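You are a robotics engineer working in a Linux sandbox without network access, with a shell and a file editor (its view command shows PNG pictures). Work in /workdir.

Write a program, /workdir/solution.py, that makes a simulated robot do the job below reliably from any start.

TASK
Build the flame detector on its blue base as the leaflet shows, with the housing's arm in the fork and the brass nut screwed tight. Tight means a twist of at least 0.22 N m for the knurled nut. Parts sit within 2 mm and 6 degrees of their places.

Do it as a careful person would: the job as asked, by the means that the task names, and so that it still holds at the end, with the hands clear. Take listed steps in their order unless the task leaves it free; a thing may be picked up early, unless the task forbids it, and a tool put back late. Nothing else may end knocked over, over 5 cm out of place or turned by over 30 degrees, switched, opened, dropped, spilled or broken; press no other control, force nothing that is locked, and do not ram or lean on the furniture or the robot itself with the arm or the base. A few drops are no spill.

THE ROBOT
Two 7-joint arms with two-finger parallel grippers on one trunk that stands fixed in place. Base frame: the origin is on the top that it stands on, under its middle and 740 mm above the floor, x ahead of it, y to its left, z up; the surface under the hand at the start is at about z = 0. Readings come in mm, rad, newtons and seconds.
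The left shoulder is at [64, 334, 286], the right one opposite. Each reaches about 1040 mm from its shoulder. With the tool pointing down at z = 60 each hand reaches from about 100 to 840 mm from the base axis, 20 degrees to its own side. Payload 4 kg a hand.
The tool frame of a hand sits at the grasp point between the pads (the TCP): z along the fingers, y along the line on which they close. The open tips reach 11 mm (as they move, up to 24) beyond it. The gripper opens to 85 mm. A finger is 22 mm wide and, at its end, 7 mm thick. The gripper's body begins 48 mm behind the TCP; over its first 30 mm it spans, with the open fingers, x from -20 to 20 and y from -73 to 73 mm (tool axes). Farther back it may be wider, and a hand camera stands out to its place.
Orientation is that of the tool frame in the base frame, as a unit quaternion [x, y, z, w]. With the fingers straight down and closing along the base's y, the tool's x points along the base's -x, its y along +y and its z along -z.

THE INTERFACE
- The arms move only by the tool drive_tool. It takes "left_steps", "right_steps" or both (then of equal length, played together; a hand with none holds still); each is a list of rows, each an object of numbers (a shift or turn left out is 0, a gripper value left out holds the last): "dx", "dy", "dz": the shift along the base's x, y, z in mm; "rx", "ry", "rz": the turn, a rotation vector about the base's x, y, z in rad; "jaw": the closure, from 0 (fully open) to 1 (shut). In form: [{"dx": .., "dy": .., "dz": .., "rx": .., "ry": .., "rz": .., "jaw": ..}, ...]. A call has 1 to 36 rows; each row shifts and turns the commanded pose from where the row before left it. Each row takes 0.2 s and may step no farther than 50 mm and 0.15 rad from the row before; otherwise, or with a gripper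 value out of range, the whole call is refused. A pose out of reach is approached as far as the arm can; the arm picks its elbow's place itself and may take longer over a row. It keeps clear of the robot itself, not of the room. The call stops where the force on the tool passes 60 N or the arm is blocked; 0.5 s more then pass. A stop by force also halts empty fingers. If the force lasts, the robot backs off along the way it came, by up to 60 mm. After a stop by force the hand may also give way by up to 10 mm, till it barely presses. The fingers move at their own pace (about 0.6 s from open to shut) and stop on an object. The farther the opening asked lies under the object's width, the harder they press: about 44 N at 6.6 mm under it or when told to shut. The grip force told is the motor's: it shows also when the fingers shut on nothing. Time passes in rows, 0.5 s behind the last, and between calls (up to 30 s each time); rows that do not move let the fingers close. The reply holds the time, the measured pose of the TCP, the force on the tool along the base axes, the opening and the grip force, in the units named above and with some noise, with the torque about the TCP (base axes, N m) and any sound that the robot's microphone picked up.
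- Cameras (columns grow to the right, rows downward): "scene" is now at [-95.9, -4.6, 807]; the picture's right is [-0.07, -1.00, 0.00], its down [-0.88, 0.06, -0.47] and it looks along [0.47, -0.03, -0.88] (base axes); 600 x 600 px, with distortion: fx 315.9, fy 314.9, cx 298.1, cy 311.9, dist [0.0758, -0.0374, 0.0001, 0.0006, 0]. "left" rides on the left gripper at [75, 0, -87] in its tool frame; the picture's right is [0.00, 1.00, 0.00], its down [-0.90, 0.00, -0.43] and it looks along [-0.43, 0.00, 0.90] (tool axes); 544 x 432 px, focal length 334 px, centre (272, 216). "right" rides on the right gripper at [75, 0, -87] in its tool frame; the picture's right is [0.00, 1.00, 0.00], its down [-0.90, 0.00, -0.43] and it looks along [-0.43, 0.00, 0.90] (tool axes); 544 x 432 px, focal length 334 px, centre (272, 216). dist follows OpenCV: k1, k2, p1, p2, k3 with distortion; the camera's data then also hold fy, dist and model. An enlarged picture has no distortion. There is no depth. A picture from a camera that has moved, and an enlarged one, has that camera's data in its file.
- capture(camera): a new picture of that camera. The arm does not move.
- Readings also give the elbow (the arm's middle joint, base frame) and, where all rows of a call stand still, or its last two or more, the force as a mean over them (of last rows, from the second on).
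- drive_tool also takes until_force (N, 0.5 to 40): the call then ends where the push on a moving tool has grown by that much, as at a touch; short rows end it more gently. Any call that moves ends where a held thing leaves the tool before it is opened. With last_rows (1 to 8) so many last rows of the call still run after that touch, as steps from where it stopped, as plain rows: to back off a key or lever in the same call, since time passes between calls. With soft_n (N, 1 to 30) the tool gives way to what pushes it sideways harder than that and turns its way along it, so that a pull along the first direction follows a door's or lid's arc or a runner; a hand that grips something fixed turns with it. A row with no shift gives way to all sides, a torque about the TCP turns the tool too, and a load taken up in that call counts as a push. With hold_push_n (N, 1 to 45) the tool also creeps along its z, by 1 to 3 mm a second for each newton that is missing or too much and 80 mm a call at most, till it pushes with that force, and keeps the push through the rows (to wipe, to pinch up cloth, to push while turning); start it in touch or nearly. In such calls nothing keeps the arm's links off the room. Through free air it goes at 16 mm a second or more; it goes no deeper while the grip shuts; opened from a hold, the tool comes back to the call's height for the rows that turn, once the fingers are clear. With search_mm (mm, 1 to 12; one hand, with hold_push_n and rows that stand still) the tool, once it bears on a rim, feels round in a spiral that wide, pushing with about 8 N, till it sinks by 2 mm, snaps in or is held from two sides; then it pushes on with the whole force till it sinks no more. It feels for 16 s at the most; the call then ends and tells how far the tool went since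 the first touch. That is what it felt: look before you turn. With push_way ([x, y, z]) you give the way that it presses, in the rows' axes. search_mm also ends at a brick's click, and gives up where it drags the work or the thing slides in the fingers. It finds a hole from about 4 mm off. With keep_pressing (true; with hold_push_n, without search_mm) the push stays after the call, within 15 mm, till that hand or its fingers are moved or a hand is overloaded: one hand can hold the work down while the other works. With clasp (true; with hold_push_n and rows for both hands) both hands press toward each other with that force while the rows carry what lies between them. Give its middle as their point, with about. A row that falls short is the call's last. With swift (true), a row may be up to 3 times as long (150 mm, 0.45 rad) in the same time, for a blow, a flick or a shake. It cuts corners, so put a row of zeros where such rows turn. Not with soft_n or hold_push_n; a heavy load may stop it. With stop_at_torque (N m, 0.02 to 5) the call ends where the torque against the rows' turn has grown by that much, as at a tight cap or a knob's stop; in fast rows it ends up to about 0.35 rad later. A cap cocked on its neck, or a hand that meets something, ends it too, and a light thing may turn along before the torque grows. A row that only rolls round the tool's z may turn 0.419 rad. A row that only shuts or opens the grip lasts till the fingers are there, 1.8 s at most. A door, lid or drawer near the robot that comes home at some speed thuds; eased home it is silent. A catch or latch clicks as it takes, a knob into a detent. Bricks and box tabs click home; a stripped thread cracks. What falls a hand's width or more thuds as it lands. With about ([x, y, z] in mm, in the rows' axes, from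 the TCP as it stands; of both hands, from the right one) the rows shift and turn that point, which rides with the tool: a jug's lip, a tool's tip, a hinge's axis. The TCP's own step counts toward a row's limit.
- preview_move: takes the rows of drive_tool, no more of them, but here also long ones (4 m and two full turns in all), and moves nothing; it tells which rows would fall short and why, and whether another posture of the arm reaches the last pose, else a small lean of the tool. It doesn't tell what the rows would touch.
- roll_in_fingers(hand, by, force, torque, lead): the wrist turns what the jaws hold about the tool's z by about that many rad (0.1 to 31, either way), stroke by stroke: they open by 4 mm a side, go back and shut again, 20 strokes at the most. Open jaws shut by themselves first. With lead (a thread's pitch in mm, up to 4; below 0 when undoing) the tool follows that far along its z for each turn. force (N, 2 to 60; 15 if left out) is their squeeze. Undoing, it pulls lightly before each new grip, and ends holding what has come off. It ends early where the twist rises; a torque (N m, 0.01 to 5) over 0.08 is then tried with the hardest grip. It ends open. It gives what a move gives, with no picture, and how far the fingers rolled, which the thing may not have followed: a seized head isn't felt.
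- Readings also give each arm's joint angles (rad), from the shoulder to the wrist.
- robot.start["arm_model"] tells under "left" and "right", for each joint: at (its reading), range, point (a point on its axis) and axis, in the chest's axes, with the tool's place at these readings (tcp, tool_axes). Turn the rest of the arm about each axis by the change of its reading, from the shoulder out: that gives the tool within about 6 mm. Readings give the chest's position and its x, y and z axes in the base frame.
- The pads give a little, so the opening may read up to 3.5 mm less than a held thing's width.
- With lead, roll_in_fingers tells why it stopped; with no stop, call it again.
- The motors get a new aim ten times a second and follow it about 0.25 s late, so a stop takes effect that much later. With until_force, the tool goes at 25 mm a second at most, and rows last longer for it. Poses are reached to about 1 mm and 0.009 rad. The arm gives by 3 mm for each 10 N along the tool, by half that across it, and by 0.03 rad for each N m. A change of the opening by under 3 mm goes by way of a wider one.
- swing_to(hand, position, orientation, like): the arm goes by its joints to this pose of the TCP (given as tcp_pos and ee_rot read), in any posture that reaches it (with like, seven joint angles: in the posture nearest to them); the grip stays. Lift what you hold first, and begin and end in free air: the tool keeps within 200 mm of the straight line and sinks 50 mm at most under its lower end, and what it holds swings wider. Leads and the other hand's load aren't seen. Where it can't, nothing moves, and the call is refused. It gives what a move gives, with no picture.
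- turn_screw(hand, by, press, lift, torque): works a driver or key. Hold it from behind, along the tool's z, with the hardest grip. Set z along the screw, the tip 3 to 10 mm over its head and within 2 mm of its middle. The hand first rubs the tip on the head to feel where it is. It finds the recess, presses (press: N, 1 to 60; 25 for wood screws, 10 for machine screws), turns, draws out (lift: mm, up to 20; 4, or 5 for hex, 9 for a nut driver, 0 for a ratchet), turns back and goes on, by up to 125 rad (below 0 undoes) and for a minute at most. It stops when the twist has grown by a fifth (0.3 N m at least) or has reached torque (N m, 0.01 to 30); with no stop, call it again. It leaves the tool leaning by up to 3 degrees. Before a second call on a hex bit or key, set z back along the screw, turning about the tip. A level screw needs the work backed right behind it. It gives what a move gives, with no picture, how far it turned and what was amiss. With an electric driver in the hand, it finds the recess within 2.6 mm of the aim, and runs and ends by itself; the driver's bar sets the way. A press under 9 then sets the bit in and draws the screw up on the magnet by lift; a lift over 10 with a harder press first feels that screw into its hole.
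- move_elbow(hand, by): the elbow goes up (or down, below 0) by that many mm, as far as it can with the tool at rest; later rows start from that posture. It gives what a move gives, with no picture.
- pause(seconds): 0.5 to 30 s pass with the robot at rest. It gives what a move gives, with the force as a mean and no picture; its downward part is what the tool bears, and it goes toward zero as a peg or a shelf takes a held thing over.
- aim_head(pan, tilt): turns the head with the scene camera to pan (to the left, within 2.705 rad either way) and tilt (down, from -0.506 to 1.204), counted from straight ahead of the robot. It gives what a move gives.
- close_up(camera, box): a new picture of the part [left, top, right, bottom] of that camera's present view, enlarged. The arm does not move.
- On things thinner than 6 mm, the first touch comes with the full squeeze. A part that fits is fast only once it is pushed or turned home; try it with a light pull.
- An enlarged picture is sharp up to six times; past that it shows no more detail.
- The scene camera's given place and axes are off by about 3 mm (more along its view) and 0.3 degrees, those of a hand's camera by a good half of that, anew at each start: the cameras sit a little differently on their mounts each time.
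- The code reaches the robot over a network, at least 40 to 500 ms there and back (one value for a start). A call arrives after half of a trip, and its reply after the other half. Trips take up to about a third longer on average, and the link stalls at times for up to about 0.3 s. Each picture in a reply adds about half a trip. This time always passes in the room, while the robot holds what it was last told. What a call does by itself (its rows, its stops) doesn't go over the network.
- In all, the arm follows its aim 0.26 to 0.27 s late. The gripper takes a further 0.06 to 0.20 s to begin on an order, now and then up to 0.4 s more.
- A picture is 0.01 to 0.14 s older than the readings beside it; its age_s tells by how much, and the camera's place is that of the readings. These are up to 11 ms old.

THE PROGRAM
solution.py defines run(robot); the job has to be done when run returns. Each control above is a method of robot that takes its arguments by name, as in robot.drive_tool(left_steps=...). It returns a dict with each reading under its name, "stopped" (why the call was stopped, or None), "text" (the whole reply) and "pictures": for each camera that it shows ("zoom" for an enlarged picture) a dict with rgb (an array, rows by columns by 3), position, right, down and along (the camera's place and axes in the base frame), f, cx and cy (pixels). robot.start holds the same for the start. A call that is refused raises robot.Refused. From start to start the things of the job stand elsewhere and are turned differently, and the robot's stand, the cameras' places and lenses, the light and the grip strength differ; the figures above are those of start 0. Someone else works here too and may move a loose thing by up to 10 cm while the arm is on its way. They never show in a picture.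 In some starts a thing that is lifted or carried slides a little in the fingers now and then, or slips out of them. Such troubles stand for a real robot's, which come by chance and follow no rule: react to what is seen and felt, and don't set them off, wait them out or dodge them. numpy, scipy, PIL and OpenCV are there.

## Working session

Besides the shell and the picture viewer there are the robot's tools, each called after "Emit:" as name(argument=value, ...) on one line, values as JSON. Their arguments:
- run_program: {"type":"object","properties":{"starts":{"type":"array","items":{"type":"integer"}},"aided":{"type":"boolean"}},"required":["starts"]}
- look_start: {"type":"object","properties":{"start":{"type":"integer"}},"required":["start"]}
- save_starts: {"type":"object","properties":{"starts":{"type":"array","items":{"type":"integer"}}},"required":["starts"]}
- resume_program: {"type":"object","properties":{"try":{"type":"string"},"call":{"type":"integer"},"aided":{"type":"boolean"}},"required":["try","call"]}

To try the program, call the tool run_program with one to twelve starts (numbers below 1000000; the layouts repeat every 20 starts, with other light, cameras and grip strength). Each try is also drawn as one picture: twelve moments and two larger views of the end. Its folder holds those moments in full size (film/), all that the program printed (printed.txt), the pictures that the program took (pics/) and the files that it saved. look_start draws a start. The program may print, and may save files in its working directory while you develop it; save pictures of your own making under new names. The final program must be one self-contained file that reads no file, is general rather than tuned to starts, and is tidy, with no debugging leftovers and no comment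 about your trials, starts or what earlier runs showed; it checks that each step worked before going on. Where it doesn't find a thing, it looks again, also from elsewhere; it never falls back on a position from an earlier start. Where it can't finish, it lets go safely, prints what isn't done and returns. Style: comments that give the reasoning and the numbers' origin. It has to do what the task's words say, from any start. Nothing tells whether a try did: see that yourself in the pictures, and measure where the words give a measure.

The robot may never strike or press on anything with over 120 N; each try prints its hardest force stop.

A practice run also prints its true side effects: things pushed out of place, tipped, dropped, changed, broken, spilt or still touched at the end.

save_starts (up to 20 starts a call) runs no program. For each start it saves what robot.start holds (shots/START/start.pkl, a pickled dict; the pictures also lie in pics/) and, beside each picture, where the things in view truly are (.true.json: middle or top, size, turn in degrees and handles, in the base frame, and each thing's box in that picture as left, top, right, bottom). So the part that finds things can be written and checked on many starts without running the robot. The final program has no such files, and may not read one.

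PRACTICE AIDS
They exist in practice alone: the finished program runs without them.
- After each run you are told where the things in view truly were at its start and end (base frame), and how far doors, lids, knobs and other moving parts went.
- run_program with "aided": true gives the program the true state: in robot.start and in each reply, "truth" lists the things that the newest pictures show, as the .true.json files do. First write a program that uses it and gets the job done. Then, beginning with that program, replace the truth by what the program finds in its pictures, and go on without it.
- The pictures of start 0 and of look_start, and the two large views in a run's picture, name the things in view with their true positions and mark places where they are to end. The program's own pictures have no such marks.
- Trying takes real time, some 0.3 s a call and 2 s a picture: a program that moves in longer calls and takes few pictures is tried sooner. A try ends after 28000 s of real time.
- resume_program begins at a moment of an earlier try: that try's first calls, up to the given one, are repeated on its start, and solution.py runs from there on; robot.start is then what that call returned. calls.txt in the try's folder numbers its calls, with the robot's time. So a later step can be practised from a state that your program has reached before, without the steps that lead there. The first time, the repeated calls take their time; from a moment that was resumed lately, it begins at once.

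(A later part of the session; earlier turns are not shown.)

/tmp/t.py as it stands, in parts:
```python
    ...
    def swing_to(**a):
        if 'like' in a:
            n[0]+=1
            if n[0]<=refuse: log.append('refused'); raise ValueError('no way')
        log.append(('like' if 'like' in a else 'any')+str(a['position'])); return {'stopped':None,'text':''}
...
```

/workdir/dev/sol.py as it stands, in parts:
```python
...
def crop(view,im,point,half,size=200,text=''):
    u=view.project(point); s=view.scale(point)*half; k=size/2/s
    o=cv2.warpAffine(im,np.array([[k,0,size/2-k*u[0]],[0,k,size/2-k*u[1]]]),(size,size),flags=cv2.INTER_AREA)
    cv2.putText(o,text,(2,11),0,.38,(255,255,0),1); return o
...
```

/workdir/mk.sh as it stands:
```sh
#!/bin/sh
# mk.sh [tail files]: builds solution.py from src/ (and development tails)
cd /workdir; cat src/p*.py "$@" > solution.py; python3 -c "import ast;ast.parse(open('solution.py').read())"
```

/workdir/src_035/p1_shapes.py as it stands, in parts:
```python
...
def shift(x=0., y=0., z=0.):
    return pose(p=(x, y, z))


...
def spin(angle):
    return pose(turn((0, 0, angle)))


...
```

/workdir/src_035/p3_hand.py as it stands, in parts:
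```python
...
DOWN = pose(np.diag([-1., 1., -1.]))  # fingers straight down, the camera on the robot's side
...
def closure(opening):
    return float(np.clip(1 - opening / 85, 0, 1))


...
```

Emit:
run_program(starts=[200,201,202,203,204,205,206,207,208,209])

```text
start 200: the program ran to its end; ended at 606 s after 299 calls; force stops 0; side effects: none; picture: runs/036_start200/film.png
truly, at the start (base frame, mm): detector base middle [244.0, 19.0, 33.0], turned -64.0 degrees; flame jet middle [430.0, -246.0, 18.0], turned 5.0 degrees; collector housing middle [278.0, 204.0, 33.0], turned -90.0 degrees; insulator ring middle [271.0, -351.0, 4.0], turned -82.0 degrees; collector tube middle [372.0, -9.0, 18.0], turned -6.0 degrees; insulator ring middle [421.0, -158.0, 4.0], turned -43.0 degrees; castle chimney middle [495.0, 269.0, 15.0], turned -117.0 degrees; knurled nut middle [350.0, 165.0, 16.0], turned -90.0 degrees; green wipes box middle [580.0, 385.0, 40.0], turned -82.0 degrees; flame detector leaflet middle [558.0, -65.0, 133.0], turned -90.0 degrees; detector small parts board middle [295.0, -178.0, 11.0], turned -82.0 degrees; detector metal parts board middle [310.0, 200.0, 4.0], turned -90.0 degrees; optics bench fourth top drawer middle [564.0, 789.0, -17.0], slid to 0.0 (shut 0.0, open 270.0); centrifuge lid middle [599.0, 900.0, 328.0], turned to -0.0 degrees (shut 0.0, open 98.0); centrifuge middle [575.0, 900.0, 220.0], turned -90.0 degrees
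truly, at the end (base frame, mm): detector base middle [244.0, 19.0, 33.0], turned -64.0 degrees; collector housing middle [253.0, 0.0, 65.0], turned -64.0 degrees; collector tube middle [244.0, 19.0, 86.0], turned -19.0 degrees; castle chimney middle [244.0, 19.0, 104.0], turned -157.0 degrees; knurled nut middle [244.0, 19.0, 89.0], turned -105.0 degrees; centrifuge stop key middle [452.0, 804.0, 166.0], slid to -0.0 (shut 0.0, open 2.0); green wipes box middle [580.0, 385.0, 40.0], turned -82.0 degrees; centrifuge start key middle [452.0, 844.0, 166.0], slid to -0.0 (shut 0.0, open 2.0); purple glove carton middle [580.0, -385.0, 35.0], turned -96.0 degrees
truly, parts that move: optics bench fourth top drawer slides from 0 (shut) to 270 (open) mm: 0 at the start, 0 to 0 on the way, 0 at the end; centrifuge lid turns from 0 (shut) to 98 (open) degrees: -0 at the start, -0 to -0 on the way, -0 at the end; centrifuge stop key slides from 0 (shut) to 2 (open) mm: -0 at the start, -0 to -0 on the way, -0 at the end; centrifuge start key slides from 0 (shut) to 2 (open) mm: -0 at the start, -0 to -0 on the way, -0 at the end
The detector is built and its nut is tight.

start 201: the program ran to its end; ended at 665 s after 362 calls; force stops 0; side effects: none; picture: runs/036_start201/film.png
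truly, at the start (base frame, mm): detector base middle [199.0, 57.0, 33.0], turned 80.0 degrees; collector housing middle [178.0, 255.0, 33.0], turned -90.0 degrees; insulator ring middle [258.0, -152.0, 12.0], turned -134.0 degrees; collector tube middle [93.0, -199.0, 9.0], turned -56.0 degrees; insulator ring middle [298.0, -12.0, 4.0], turned -80.0 degrees; castle chimney middle [321.0, 361.0, 15.0], turned 60.0 degrees; knurled nut middle [317.0, 250.0, 8.0], turned 3.0 degrees; flame detector leaflet middle [475.0, 60.0, 133.0], turned -92.0 degrees; green wipes box middle [480.0, 435.0, 40.0], turned -82.0 degrees; centrifuge stop key middle [351.0, 854.0, 166.0], slid to -0.0 (shut 0.0, open 2.0); centrifuge start key middle [351.0, 894.0, 166.0], slid to -0.0 (shut 0.0, open 2.0); centrifuge lid middle [498.0, 950.0, 328.0], turned to -0.0 degrees (shut 0.0, open 98.0); centrifuge middle [475.0, 950.0, 220.0], turned -90.0 degrees; optics bench fourth top drawer middle [464.0, 839.0, -17.0], slid to 0.0 (shut 0.0, open 270.0); detector metal parts board middle [210.0, 250.0, 4.0], turned -90.0 degrees; detector small parts board middle [210.0, -150.0, 11.0], turned -90.0 degrees
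truly, at the end (base frame, mm): detector base middle [199.0, 57.0, 33.0], turned 80.0 degrees; collector housing middle [202.0, 78.0, 65.0], turned 80.0 degrees; collector tube middle [199.0, 58.0, 86.0], turned -121.0 degrees; castle chimney middle [199.0, 57.0, 104.0], turned -13.0 degrees; knurled nut middle [198.0, 57.0, 89.0], turned -56.0 degrees; green wipes box middle [480.0, 435.0, 40.0], turned -82.0 degrees; purple glove carton middle [480.0, -335.0, 35.0], turned -96.0 degrees; centrifuge stop key middle [351.0, 854.0, 166.0], slid to -0.0 (shut 0.0, open 2.0); detector metal parts board middle [210.0, 250.0, 4.0], turned -90.0 degrees
truly, parts that move: centrifuge stop key slides from 0 (shut) to 2 (open) mm: -0 at the start, -0 to -0 on the way, -0 at the end; centrifuge start key slides from 0 (shut) to 2 (open) mm: -0 at the start, -0 to -0 on the way, -0 at the end; centrifuge lid turns from 0 (shut) to 98 (open) degrees: -0 at the start, -0 to -0 on the way, -0 at the end; optics bench fourth top drawer slides from 0 (shut) to 270 (open) mm: 0 at the start, 0 to 0 on the way, 0 at the end
The detector is built and its nut is tight.

start 202: the program ran to its end; ended at 646 s after 360 calls; force stops 0; side effects: none; picture: runs/036_start202/film.png
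truly, at the start (base frame, mm): detector base middle [268.0, 24.0, 33.0], turned 90.0 degrees; flame jet middle [184.0, -99.0, 26.0], turned 177.0 degrees; collector housing middle [228.0, 254.0, 33.0], turned -90.0 degrees; insulator ring middle [387.0, 79.0, 4.0], turned 174.0 degrees; collector tube middle [203.0, -289.0, 18.0], turned 42.0 degrees; insulator ring middle [349.0, -88.0, 10.0], turned -178.0 degrees; castle chimney middle [290.0, 164.0, 19.0], turned -116.0 degrees; knurled nut middle [143.0, 98.0, 8.0], turned -54.0 degrees; flame detector leaflet middle [522.0, 101.0, 133.0], turned -90.0 degrees; green wipes box middle [530.0, 435.0, 40.0], turned -82.0 degrees; detector small parts board middle [260.0, -150.0, 11.0], turned -90.0 degrees; purple glove carton middle [530.0, -335.0, 35.0], turned -96.0 degrees; detector metal parts board middle [260.0, 250.0, 4.0], turned -90.0 degrees
truly, at the end (base frame, mm): detector base middle [268.0, 24.0, 33.0], turned 90.0 degrees; collector housing middle [267.0, 44.0, 65.0], turned 90.0 degrees; insulator ring middle [268.0, 24.0, 76.0], turned 178.0 degrees; collector tube middle [268.0, 24.0, 86.0], turned 33.0 degrees; castle chimney middle [268.0, 24.0, 104.0], turned -93.0 degrees; knurled nut middle [267.0, 24.0, 89.0], turned -86.0 degrees; green wipes box middle [530.0, 435.0, 40.0], turned -82.0 degrees; purple glove carton middle [530.0, -335.0, 35.0], turned -96.0 degrees; detector metal parts board middle [260.0, 250.0, 4.0], turned -90.0 degrees
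The detector is built and its nut is tight.

start 203: the program ran to its end; ended at 500 s after 298 calls; force stops 0; side effects: none; picture: runs/036_start203/film.png
truly, at the start (base frame, mm): detector base middle [337.0, -68.0, 33.0], turned -100.0 degrees; flame jet middle [409.0, -286.0, 18.0], turned 30.0 degrees; collector housing middle [411.0, 266.0, 25.0], turned 7.0 degrees; insulator ring middle [233.0, -190.0, 12.0], turned -70.0 degrees; collector tube middle [359.0, -243.0, 26.0], turned -13.0 degrees; insulator ring middle [333.0, -339.0, 4.0], turned -153.0 degrees; castle chimney middle [433.0, 138.0, 15.0], turned -72.0 degrees; knurled nut middle [393.0, 69.0, 12.0], turned 150.0 degrees; detector metal parts board middle [310.0, 150.0, 4.0], turned -90.0 degrees; flame detector leaflet middle [577.0, -32.0, 133.0], turned -92.0 degrees; green wipes box middle [580.0, 335.0, 40.0], turned -82.0 degrees; detector small parts board middle [310.0, -250.0, 11.0], turned -90.0 degrees; purple glove carton middle [580.0, -435.0, 35.0], turned -96.0 degrees
truly, at the end (base frame, mm): detector base middle [337.0, -68.0, 33.0], turned -100.0 degrees; collector housing middle [334.0, -89.0, 65.0], turned -100.0 degrees; collector tube middle [337.0, -69.0, 86.0], turned 19.0 degrees; castle chimney middle [336.0, -69.0, 104.0], turned -102.0 degrees; knurled nut middle [337.0, -69.0, 89.0], turned 125.0 degrees; centrifuge stop key middle [451.0, 754.0, 166.0], slid to -0.0 (shut 0.0, open 2.0); centrifuge start key middle [451.0, 794.0, 166.0], slid to -0.0 (shut 0.0, open 2.0); detector small parts board middle [310.0, -250.0, 11.0], turned -90.0 degrees; purple glove carton middle [580.0, -435.0, 35.0], turned -96.0 degrees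; green wipes box middle [580.0, 335.0, 40.0], turned -82.0 degrees
truly, parts that move: centrifuge stop key slides from 0 (shut) to 2 (open) mm: -0 at the start, -0 to -0 on the way, -0 at the end; centrifuge start key slides from 0 (shut) to 2 (open) mm: -0 at the start, -0 to -0 on the way, -0 at the end
The detector is built and its nut is tight.

start 204: the program ran to its end; ended at 440 s after 328 calls; force stops 0; side effects: none; picture: runs/036_start204/film.png
truly, at the start (base frame, mm): detector base middle [282.0, -96.0, 33.0], turned -106.0 degrees; flame jet middle [372.0, 30.0, 26.0], turned -22.0 degrees; collector housing middle [278.0, 105.0, 33.0], turned -90.0 degrees; insulator ring middle [330.0, -281.0, 12.0], turned -41.0 degrees; collector tube middle [412.0, -128.0, 18.0], turned -172.0 degrees; insulator ring middle [258.0, -369.0, 9.0], turned -177.0 degrees; castle chimney middle [410.0, -23.0, 15.0], turned 161.0 degrees; knurled nut middle [462.0, 147.0, 8.0], turned -150.0 degrees; flame detector leaflet middle [555.0, -124.0, 133.0], turned -92.0 degrees; detector metal parts board middle [310.0, 100.0, 4.0], turned -90.0 degrees; green wipes box middle [580.0, 285.0, 40.0], turned -82.0 degrees; detector small parts board middle [309.0, -291.0, 11.0], turned -92.0 degrees; purple glove carton middle [580.0, -485.0, 35.0], turned -96.0 degrees
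truly, at the end (base frame, mm): detector base middle [282.0, -96.0, 33.0], turned -106.0 degrees; flame jet middle [282.0, -96.0, 53.0], turned -45.0 degrees; collector housing middle [276.0, -116.0, 65.0], turned -107.0 degrees; collector tube middle [283.0, -97.0, 86.0], turned 173.0 degrees; castle chimney middle [283.0, -97.0, 104.0], turned 158.0 degrees; knurled nut middle [282.0, -96.0, 89.0], turned 137.0 degrees; centrifuge stop key middle [451.0, 704.0, 166.0], slid to -0.0 (shut 0.0, open 2.0); centrifuge start key middle [451.0, 744.0, 166.0], slid to -0.0 (shut 0.0, open 2.0); detector small parts board middle [309.0, -291.0, 11.0], turned -92.0 degrees; purple glove carton middle [580.0, -485.0, 35.0], turned -96.0 degrees; centrifuge lid middle [598.0, 800.0, 328.0], turned to -0.0 degrees (shut 0.0, open 98.0)
truly, parts that move: centrifuge stop key slides from 0 (shut) to 2 (open) mm: -0 at the start, -0 to -0 on the way, -0 at the end; centrifuge start key slides from 0 (shut) to 2 (open) mm: -0 at the start, -0 to -0 on the way, -0 at the end; centrifuge lid turns from 0 (shut) to 98 (open) degrees: -0 at the start, -0 to -0 on the way, -0 at the end
The detector is built and its nut is tight.

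start 205: the program ran to its end; ended at 488 s after 283 calls; force stops 0; side effects: none; picture: runs/036_start205/film.png
truly, at the start (base frame, mm): detector base middle [364.0, 2.0, 33.0], turned -104.0 degrees; flame jet middle [277.0, -271.0, 26.0], turned 37.0 degrees; collector housing middle [278.0, 204.0, 33.0], turned -90.0 degrees; insulator ring middle [335.0, -211.0, 12.0], turned 98.0 degrees; collector tube middle [410.0, -202.0, 18.0], turned -99.0 degrees; insulator ring middle [238.0, 82.0, 4.0], turned -138.0 degrees; castle chimney middle [449.0, 255.0, 15.0], turned -179.0 degrees; knurled nut middle [162.0, 46.0, 8.0], turned 144.0 degrees; green wipes box middle [580.0, 385.0, 40.0], turned -82.0 degrees; detector metal parts board middle [310.0, 200.0, 4.0], turned -90.0 degrees; flame detector leaflet middle [574.0, -12.0, 133.0], turned -87.0 degrees; detector small parts board middle [297.0, -218.0, 11.0], turned -83.0 degrees
truly, at the end (base frame, mm): detector base middle [364.0, 2.0, 33.0], turned -104.0 degrees; collector housing middle [360.0, -18.0, 65.0], turned -103.0 degrees; collector tube middle [364.0, 1.0, 86.0], turned -81.0 degrees; castle chimney middle [364.0, 2.0, 104.0], turned 163.0 degrees; knurled nut middle [364.0, 2.0, 89.0], turned 108.0 degrees; centrifuge stop key middle [452.0, 804.0, 166.0], slid to -0.0 (shut 0.0, open 2.0); green wipes box middle [580.0, 385.0, 40.0], turned -82.0 degrees; centrifuge start key middle [452.0, 844.0, 166.0], slid to -0.0 (shut 0.0, open 2.0); purple glove carton middle [580.0, -385.0, 35.0], turned -96.0 degrees; detector small parts board middle [297.0, -218.0, 11.0], turned -83.0 degrees
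truly, parts that move: centrifuge stop key slides from 0 (shut) to 2 (open) mm: -0 at the start, -0 to -0 on the way, -0 at the end; centrifuge start key slides from 0 (shut) to 2 (open) mm: -0 at the start, -0 to -0 on the way, -0 at the end
The detector is built and its nut is tight.

start 206: the program ran to its end; ended at 536 s after 382 calls; force stops 0; side effects: none; picture: runs/036_start206/film.png
truly, at the start (base frame, mm): detector base middle [277.0, -23.0, 33.0], turned -112.0 degrees; collector housing middle [228.0, 155.0, 33.0], turned -90.0 degrees; insulator ring middle [113.0, -54.0, 4.0], turned 145.0 degrees; collector tube middle [278.0, -193.0, 26.0], turned -180.0 degrees; insulator ring middle [351.0, -140.0, 4.0], turned 2.0 degrees; castle chimney middle [353.0, 133.0, 20.0], turned -45.0 degrees; knurled nut middle [425.0, 204.0, 8.0], turned -129.0 degrees; flame detector leaflet middle [522.0, -125.0, 133.0], turned -87.0 degrees; green wipes box middle [530.0, 335.0, 40.0], turned -82.0 degrees; detector metal parts board middle [260.0, 150.0, 4.0], turned -90.0 degrees; detector small parts board middle [260.0, -250.0, 11.0], turned -90.0 degrees; purple glove carton middle [530.0, -435.0, 35.0], turned -96.0 degrees
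truly, at the end (base frame, mm): detector base middle [277.0, -23.0, 33.0], turned -112.0 degrees; collector housing middle [270.0, -43.0, 65.0], turned -112.0 degrees; collector tube middle [278.0, -24.0, 86.0], turned -174.0 degrees; castle chimney middle [278.0, -24.0, 104.0], turned -25.0 degrees; knurled nut middle [278.0, -24.0, 89.0], turned -149.0 degrees; centrifuge stop key middle [401.0, 754.0, 166.0], slid to -0.0 (shut 0.0, open 2.0); centrifuge start key middle [401.0, 794.0, 166.0], slid to -0.0 (shut 0.0, open 2.0); purple glove carton middle [530.0, -435.0, 35.0], turned -96.0 degrees; green wipes box middle [530.0, 335.0, 40.0], turned -82.0 degrees; detector small parts board middle [260.0, -250.0, 11.0], turned -90.0 degrees; centrifuge lid middle [548.0, 850.0, 328.0], turned to -0.0 degrees (shut 0.0, open 98.0)
truly, parts that move: centrifuge lid turns from 0 (shut) to 98 (open) degrees: -0 at the start, -0 to -0 on the way, -0 at the end; centrifuge stop key slides from 0 (shut) to 2 (open) mm: -0 at the start, -0 to -0 on the way, -0 at the end; centrifuge start key slides from 0 (shut) to 2 (open) mm: -0 at the start, -0 to -0 on the way, -0 at the end
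The detector is built and its nut is tight.

start 207: the program ran to its end; ended at 505 s after 319 calls; force stops 0; side effects: none; picture: runs/036_start207/film.png
truly, at the start (base frame, mm): detector base middle [270.0, 71.0, 33.0], turned 16.0 degrees; flame jet middle [332.0, -203.0, 26.0], turned 73.0 degrees; collector housing middle [228.0, 254.0, 33.0], turned -90.0 degrees; insulator ring middle [260.0, -40.0, 4.0], turned 8.0 degrees; collector tube middle [296.0, -273.0, 9.0], turned -6.0 degrees; insulator ring middle [241.0, -158.0, 12.0], turned 147.0 degrees; castle chimney middle [381.0, 251.0, 15.0], turned 97.0 degrees; knurled nut middle [353.0, 316.0, 12.0], turned -92.0 degrees; green wipes box middle [530.0, 435.0, 40.0], turned -82.0 degrees; flame detector leaflet middle [528.0, 48.0, 133.0], turned -89.0 degrees; detector metal parts board middle [260.0, 250.0, 4.0], turned -90.0 degrees; detector small parts board middle [248.0, -161.0, 11.0], turned -90.0 degrees; purple glove carton middle [530.0, -335.0, 35.0], turned -96.0 degrees
truly, at the end (base frame, mm): detector base middle [270.0, 71.0, 33.0], turned 16.0 degrees; collector housing middle [290.0, 77.0, 65.0], turned 17.0 degrees; collector tube middle [271.0, 71.0, 86.0], turned -44.0 degrees; castle chimney middle [270.0, 71.0, 104.0], turned 107.0 degrees; knurled nut middle [270.0, 71.0, 89.0], turned -122.0 degrees; green wipes box middle [530.0, 435.0, 40.0], turned -82.0 degrees; purple glove carton middle [530.0, -335.0, 35.0], turned -96.0 degrees; detector metal parts board middle [260.0, 250.0, 4.0], turned -90.0 degrees
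The detector is built and its nut is tight.

start 208: the program ran to its end; ended at 485 s after 335 calls; force stops 0; side effects: none; picture: runs/036_start208/film.png
truly, at the start (base frame, mm): detector base middle [178.0, -27.0, 33.0], turned -93.0 degrees; collector housing middle [178.0, 204.0, 33.0], turned -90.0 degrees; insulator ring middle [86.0, 33.0, 4.0], turned -7.0 degrees; collector tube middle [188.0, -289.0, 18.0], turned -53.0 degrees; insulator ring middle [424.0, -249.0, 4.0], turned 58.0 degrees; castle chimney middle [313.0, 33.0, 15.0], turned -156.0 degrees; knurled nut middle [343.0, 291.0, 8.0], turned 77.0 degrees; purple glove carton middle [480.0, -385.0, 35.0], turned -96.0 degrees; flame detector leaflet middle [459.0, 25.0, 133.0], turned -86.0 degrees; green wipes box middle [480.0, 385.0, 40.0], turned -82.0 degrees; detector small parts board middle [210.0, -200.0, 11.0], turned -90.0 degrees; detector metal parts board middle [210.0, 200.0, 4.0], turned -90.0 degrees
truly, at the end (base frame, mm): detector base middle [178.0, -27.0, 33.0], turned -93.0 degrees; collector housing middle [177.0, -48.0, 65.0], turned -94.0 degrees; collector tube middle [179.0, -27.0, 86.0], turned -49.0 degrees; castle chimney middle [179.0, -27.0, 104.0], turned 174.0 degrees; knurled nut middle [179.0, -27.0, 89.0], turned 1.0 degrees; green wipes box middle [480.0, 385.0, 40.0], turned -82.0 degrees; centrifuge stop key middle [352.0, 804.0, 166.0], slid to -0.0 (shut 0.0, open 2.0); purple glove carton middle [480.0, -385.0, 35.0], turned -96.0 degrees; centrifuge start key middle [352.0, 844.0, 166.0], slid to -0.0 (shut 0.0, open 2.0)
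truly, parts that move: centrifuge start key slides from 0 (shut) to 2 (open) mm: -0 at the start, -0 to -0 on the way, -0 at the end; centrifuge stop key slides from 0 (shut) to 2 (open) mm: -0 at the start, -0 to -0 on the way, -0 at the end
The detector is built and its nut is tight.

start 209: the program ran to its end; ended at 828 s after 544 calls; force stops 0; side effects: none; picture: runs/036_start209/film.png
truly, at the start (base frame, mm): detector base middle [217.0, -75.0, 33.0], turned 80.0 degrees; flame jet middle [425.0, -384.0, 18.0], turned 116.0 degrees; collector housing middle [469.0, 285.0, 25.0], turned 104.0 degrees; insulator ring middle [302.0, -184.0, 12.0], turned 158.0 degrees; collector tube middle [459.0, -296.0, 18.0], turned -118.0 degrees; insulator ring middle [470.0, -132.0, 4.0], turned -77.0 degrees; castle chimney middle [436.0, 146.0, 23.0], turned 159.0 degrees; knurled nut middle [469.0, -61.0, 8.0], turned -88.0 degrees; detector metal parts board middle [360.0, 150.0, 4.0], turned -90.0 degrees; flame detector leaflet middle [619.0, -83.0, 133.0], turned -86.0 degrees; green wipes box middle [630.0, 335.0, 40.0], turned -82.0 degrees; detector small parts board middle [360.0, -250.0, 11.0], turned -90.0 degrees; purple glove carton middle [630.0, -435.0, 35.0], turned -96.0 degrees
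truly, at the end (base frame, mm): detector base middle [217.0, -75.0, 33.0], turned 80.0 degrees; collector housing middle [220.0, -55.0, 65.0], turned 82.0 degrees; collector tube middle [218.0, -75.0, 86.0], turned -117.0 degrees; insulator ring middle [217.0, -75.0, 76.0], turned -69.0 degrees; castle chimney middle [217.0, -75.0, 104.0], turned 169.0 degrees; knurled nut middle [217.0, -75.0, 89.0], turned -120.0 degrees; detector small parts board middle [360.0, -250.0, 11.0], turned -90.0 degrees
truly, parts that move: centrifuge stop key slides from 0 (shut) to 2 (open) mm: -0 at the start, -0 to -0 on the way, -0 at the end
The detector is built and its nut is tight.
```

```bash
cd /workdir && cp solution.py final_036.py && ls runs/036_start200/film | tr '\n' ' '; cat > dev/verify.py <<'E'
# for each try: the close-ups taken empty-handed over the base after each part was let go, found from the calls' order
import sys,glob,json,numpy as np,cv2
from PIL import Image
rows=[]
for d in sorted(glob.glob('/workdir/runs/%s*'%sys.argv[1])):
    f=sorted(glob.glob(d+'/film/*'))
    im=Image.open([x for x in f if 'scene' in x or True][11]).convert('RGB'); w,h=im.size
    c=np.array(im.crop((int(.15*w),int(.25*h),int(.85*w),int(.68*h))).resize((560,344),Image.LANCZOS))
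    cv2.putText(c,d.split('start')[-1],(4,20),0,.7,(255,255,0),2); rows.append(c)
while len(rows)%3: rows.append(rows[0]*0)
Image.fromarray(np.vstack([np.hstack(rows[i:i+3]) for i in range(0,len(rows),3)])).save('/tmp/m.png')
E
python3 dev/verify.py 036
```

```text
00_0s.png 01_26s.png 02_78s.png 03_95s.png 04_120s.png 05_153s.png 06_196s.png 07_242s.png 08_308s.png 09_362s.png 10_448s.png 11_606s.png 
```

View /tmp/m.png

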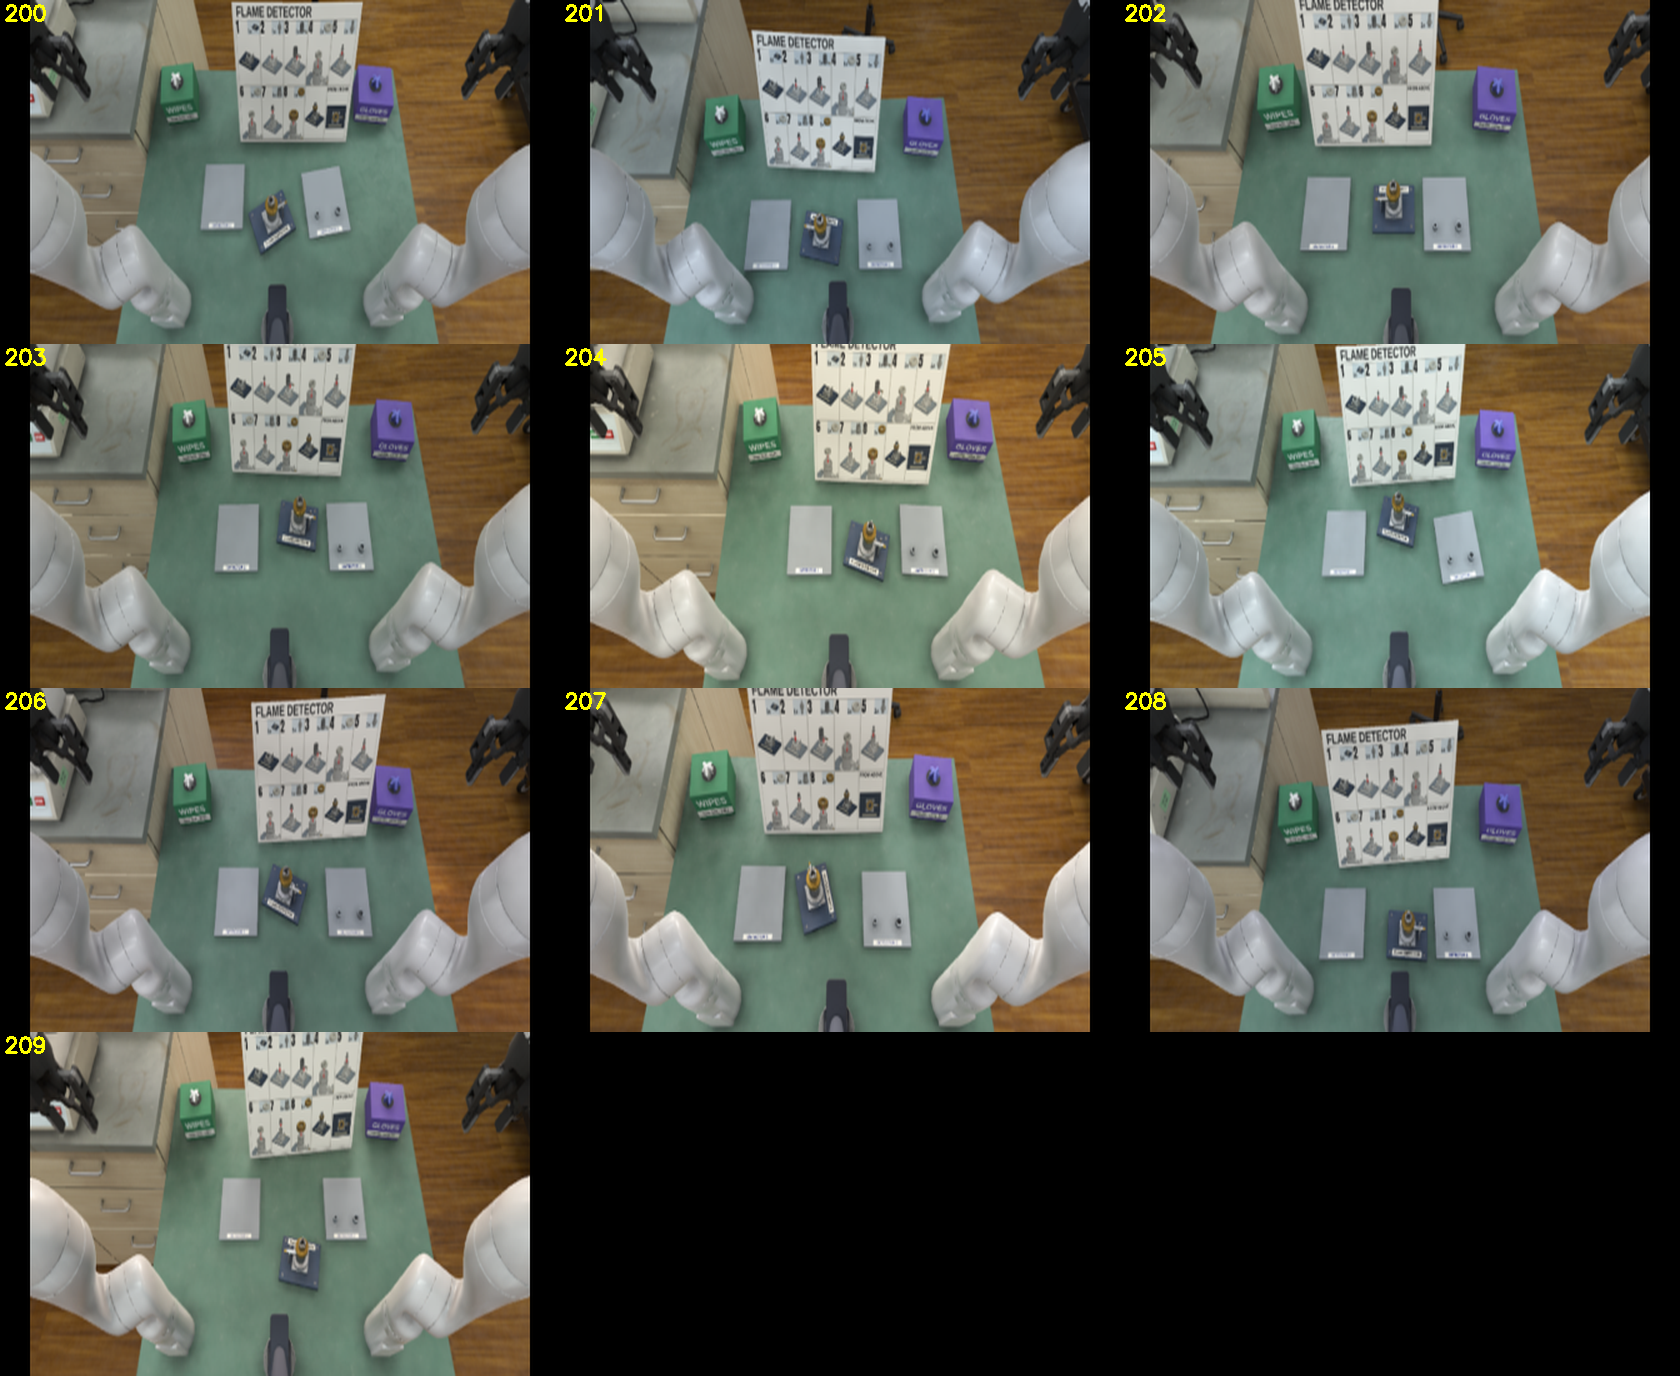

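```bash
cd /workdir && tail -2 runs/036_start204/calls.txt; cat > /tmp/x.py <<'E'

def run(robot):
    def drive(*rows): return robot.drive_tool(right_steps=list(rows))
    def nut():
        r = robot.capture(camera='scene'); t = [t for t in r['truth'] if 'nut' in t['name']]
        if not t: r = robot.capture(camera='right'); t = [t for t in r['truth'] if 'nut' in t['name']]
        return t and (t[0]['yaw'], t[0]['centre'][2])
    print('before', nut())
    P = shift(282.5, -96.3, 260) @ spin(np.pi) @ DOWN
    robot.swing_to(hand='right', position=P[:3, 3].tolist(), orientation=Rotation.from_matrix(P[:3, :3]).as_quat().tolist())
    r = drive({'jaw': closure(60)}, *[{'dz': -15}] * 9, {}, {})
    e = np.array([282.5, -96.3, 107]) - r['right_tcp_pos']
    r = drive(*[dict(dx=e[0] / 4, dy=e[1] / 4, dz=e[2] / 4)] * 4, {}, {})
    zero = np.mean([robot.pause(seconds=1)['right_ft_torque'][2] for _ in range(4)])
    r = drive({'jaw': 1})
    print('gripped', r['right_tcp_pos'], r['right_opening'], r['right_gripper_force'], 'zero', round(zero, 3), nut())
    for way, limit in ((-1, .42), (1, .5)):
        out = []
        for k in range(22):
            drive({'rz': way * .006}, {})
            tz = np.mean([robot.pause(seconds=.5)['right_ft_torque'][2] for _ in range(3)]) - zero
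            n = nut(); out.append('%.2f:%s' % (tz, n and n[0]))
            if -way * tz > limit: break
        print('tighten' if way < 0 else 'undo', ' '.join(out))
    drive({'jaw': 0}); drive(*[{'dz': 30}] * 4)
E
./mk.sh /tmp/x.py
```

```text
327 435.5 s drive_tool
328 439.6 s swing_to
```

Emit:
resume_program(try="036_start204", call=328, aided=true)

```text
start 204: the program ran to its end; ended at 610 s after 182 calls; force stops 0; side effects: none; picture: runs/037_start204/film.png
truly, at the start (base frame, mm): detector base middle [282.0, -96.0, 33.0], turned -106.0 degrees; flame jet middle [372.0, 30.0, 26.0], turned -22.0 degrees; collector housing middle [278.0, 105.0, 33.0], turned -90.0 degrees; insulator ring middle [330.0, -281.0, 12.0], turned -41.0 degrees; collector tube middle [412.0, -128.0, 18.0], turned -172.0 degrees; insulator ring middle [258.0, -369.0, 9.0], turned -177.0 degrees; castle chimney middle [410.0, -23.0, 15.0], turned 161.0 degrees; knurled nut middle [462.0, 147.0, 8.0], turned -150.0 degrees; flame detector leaflet middle [555.0, -124.0, 133.0], turned -92.0 degrees; detector metal parts board middle [310.0, 100.0, 4.0], turned -90.0 degrees; green wipes box middle [580.0, 285.0, 40.0], turned -82.0 degrees; detector small parts board middle [309.0, -291.0, 11.0], turned -92.0 degrees; purple glove carton middle [580.0, -485.0, 35.0], turned -96.0 degrees
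truly, at the end (base frame, mm): detector base middle [282.0, -96.0, 33.0], turned -106.0 degrees; flame jet middle [282.0, -96.0, 53.0], turned -45.0 degrees; collector housing middle [276.0, -116.0, 65.0], turned -104.0 degrees; collector tube middle [281.0, -96.0, 86.0], turned 176.0 degrees; castle chimney middle [281.0, -96.0, 104.0], turned 161.0 degrees; knurled nut middle [281.0, -96.0, 89.0], turned 139.0 degrees; detector small parts board middle [309.0, -291.0, 11.0], turned -92.0 degrees; detector metal parts board middle [310.0, 100.0, 4.0], turned -90.0 degrees; flame detector leaflet middle [555.0, -124.0, 133.0], turned -92.0 degrees; centrifuge stop key middle [451.0, 704.0, 166.0], slid to -0.0 (shut 0.0, open 2.0); centrifuge start key middle [451.0, 744.0, 166.0], slid to -0.0 (shut 0.0, open 2.0); centrifuge lid middle [598.0, 800.0, 328.0], turned to -0.0 degrees (shut 0.0, open 98.0)
truly, parts that move: centrifuge stop key slides from 0 (shut) to 2 (open) mm: -0 at the start, -0 to -0 on the way, -0 at the end; centrifuge start key slides from 0 (shut) to 2 (open) mm: -0 at the start, -0 to -0 on the way, -0 at the end; centrifuge lid turns from 0 (shut) to 98 (open) degrees: -0 at the start, -0 to -0 on the way, -0 at the end
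before (137.0, 89.0)
gripped [282.8, -96.2, 107.3] 40.6 32.5 zero -0.015 (137.0, 89.0)
tighten 0.00:137.0 0.02:137.0 0.03:136.0 0.01:136.0 0.18:136.0 0.22:136.0 0.23:136.0 0.38:135.0 0.38:135.0 0.27:134.0 0.39:134.0 0.42:134.0
undo 0.14:134.0 0.14:134.0 0.02:134.0 0.02:134.0 0.04:134.0 0.04:135.0 0.02:134.0 0.00:135.0 -0.01:135.0 0.06:135.0 -0.01:136.0 -0.00:136.0 0.03:136.0 0.02:137.0 -0.06:137.0 -0.07:138.0 -0.03:138.0 -0.05:138.0 -0.08:138.0 -0.12:138.0 -0.09:139.0 -0.16:139.0
```

```bash
cd /workdir && ./mk.sh && cmp solution.py final_036.py && echo same
```

```text
same
```

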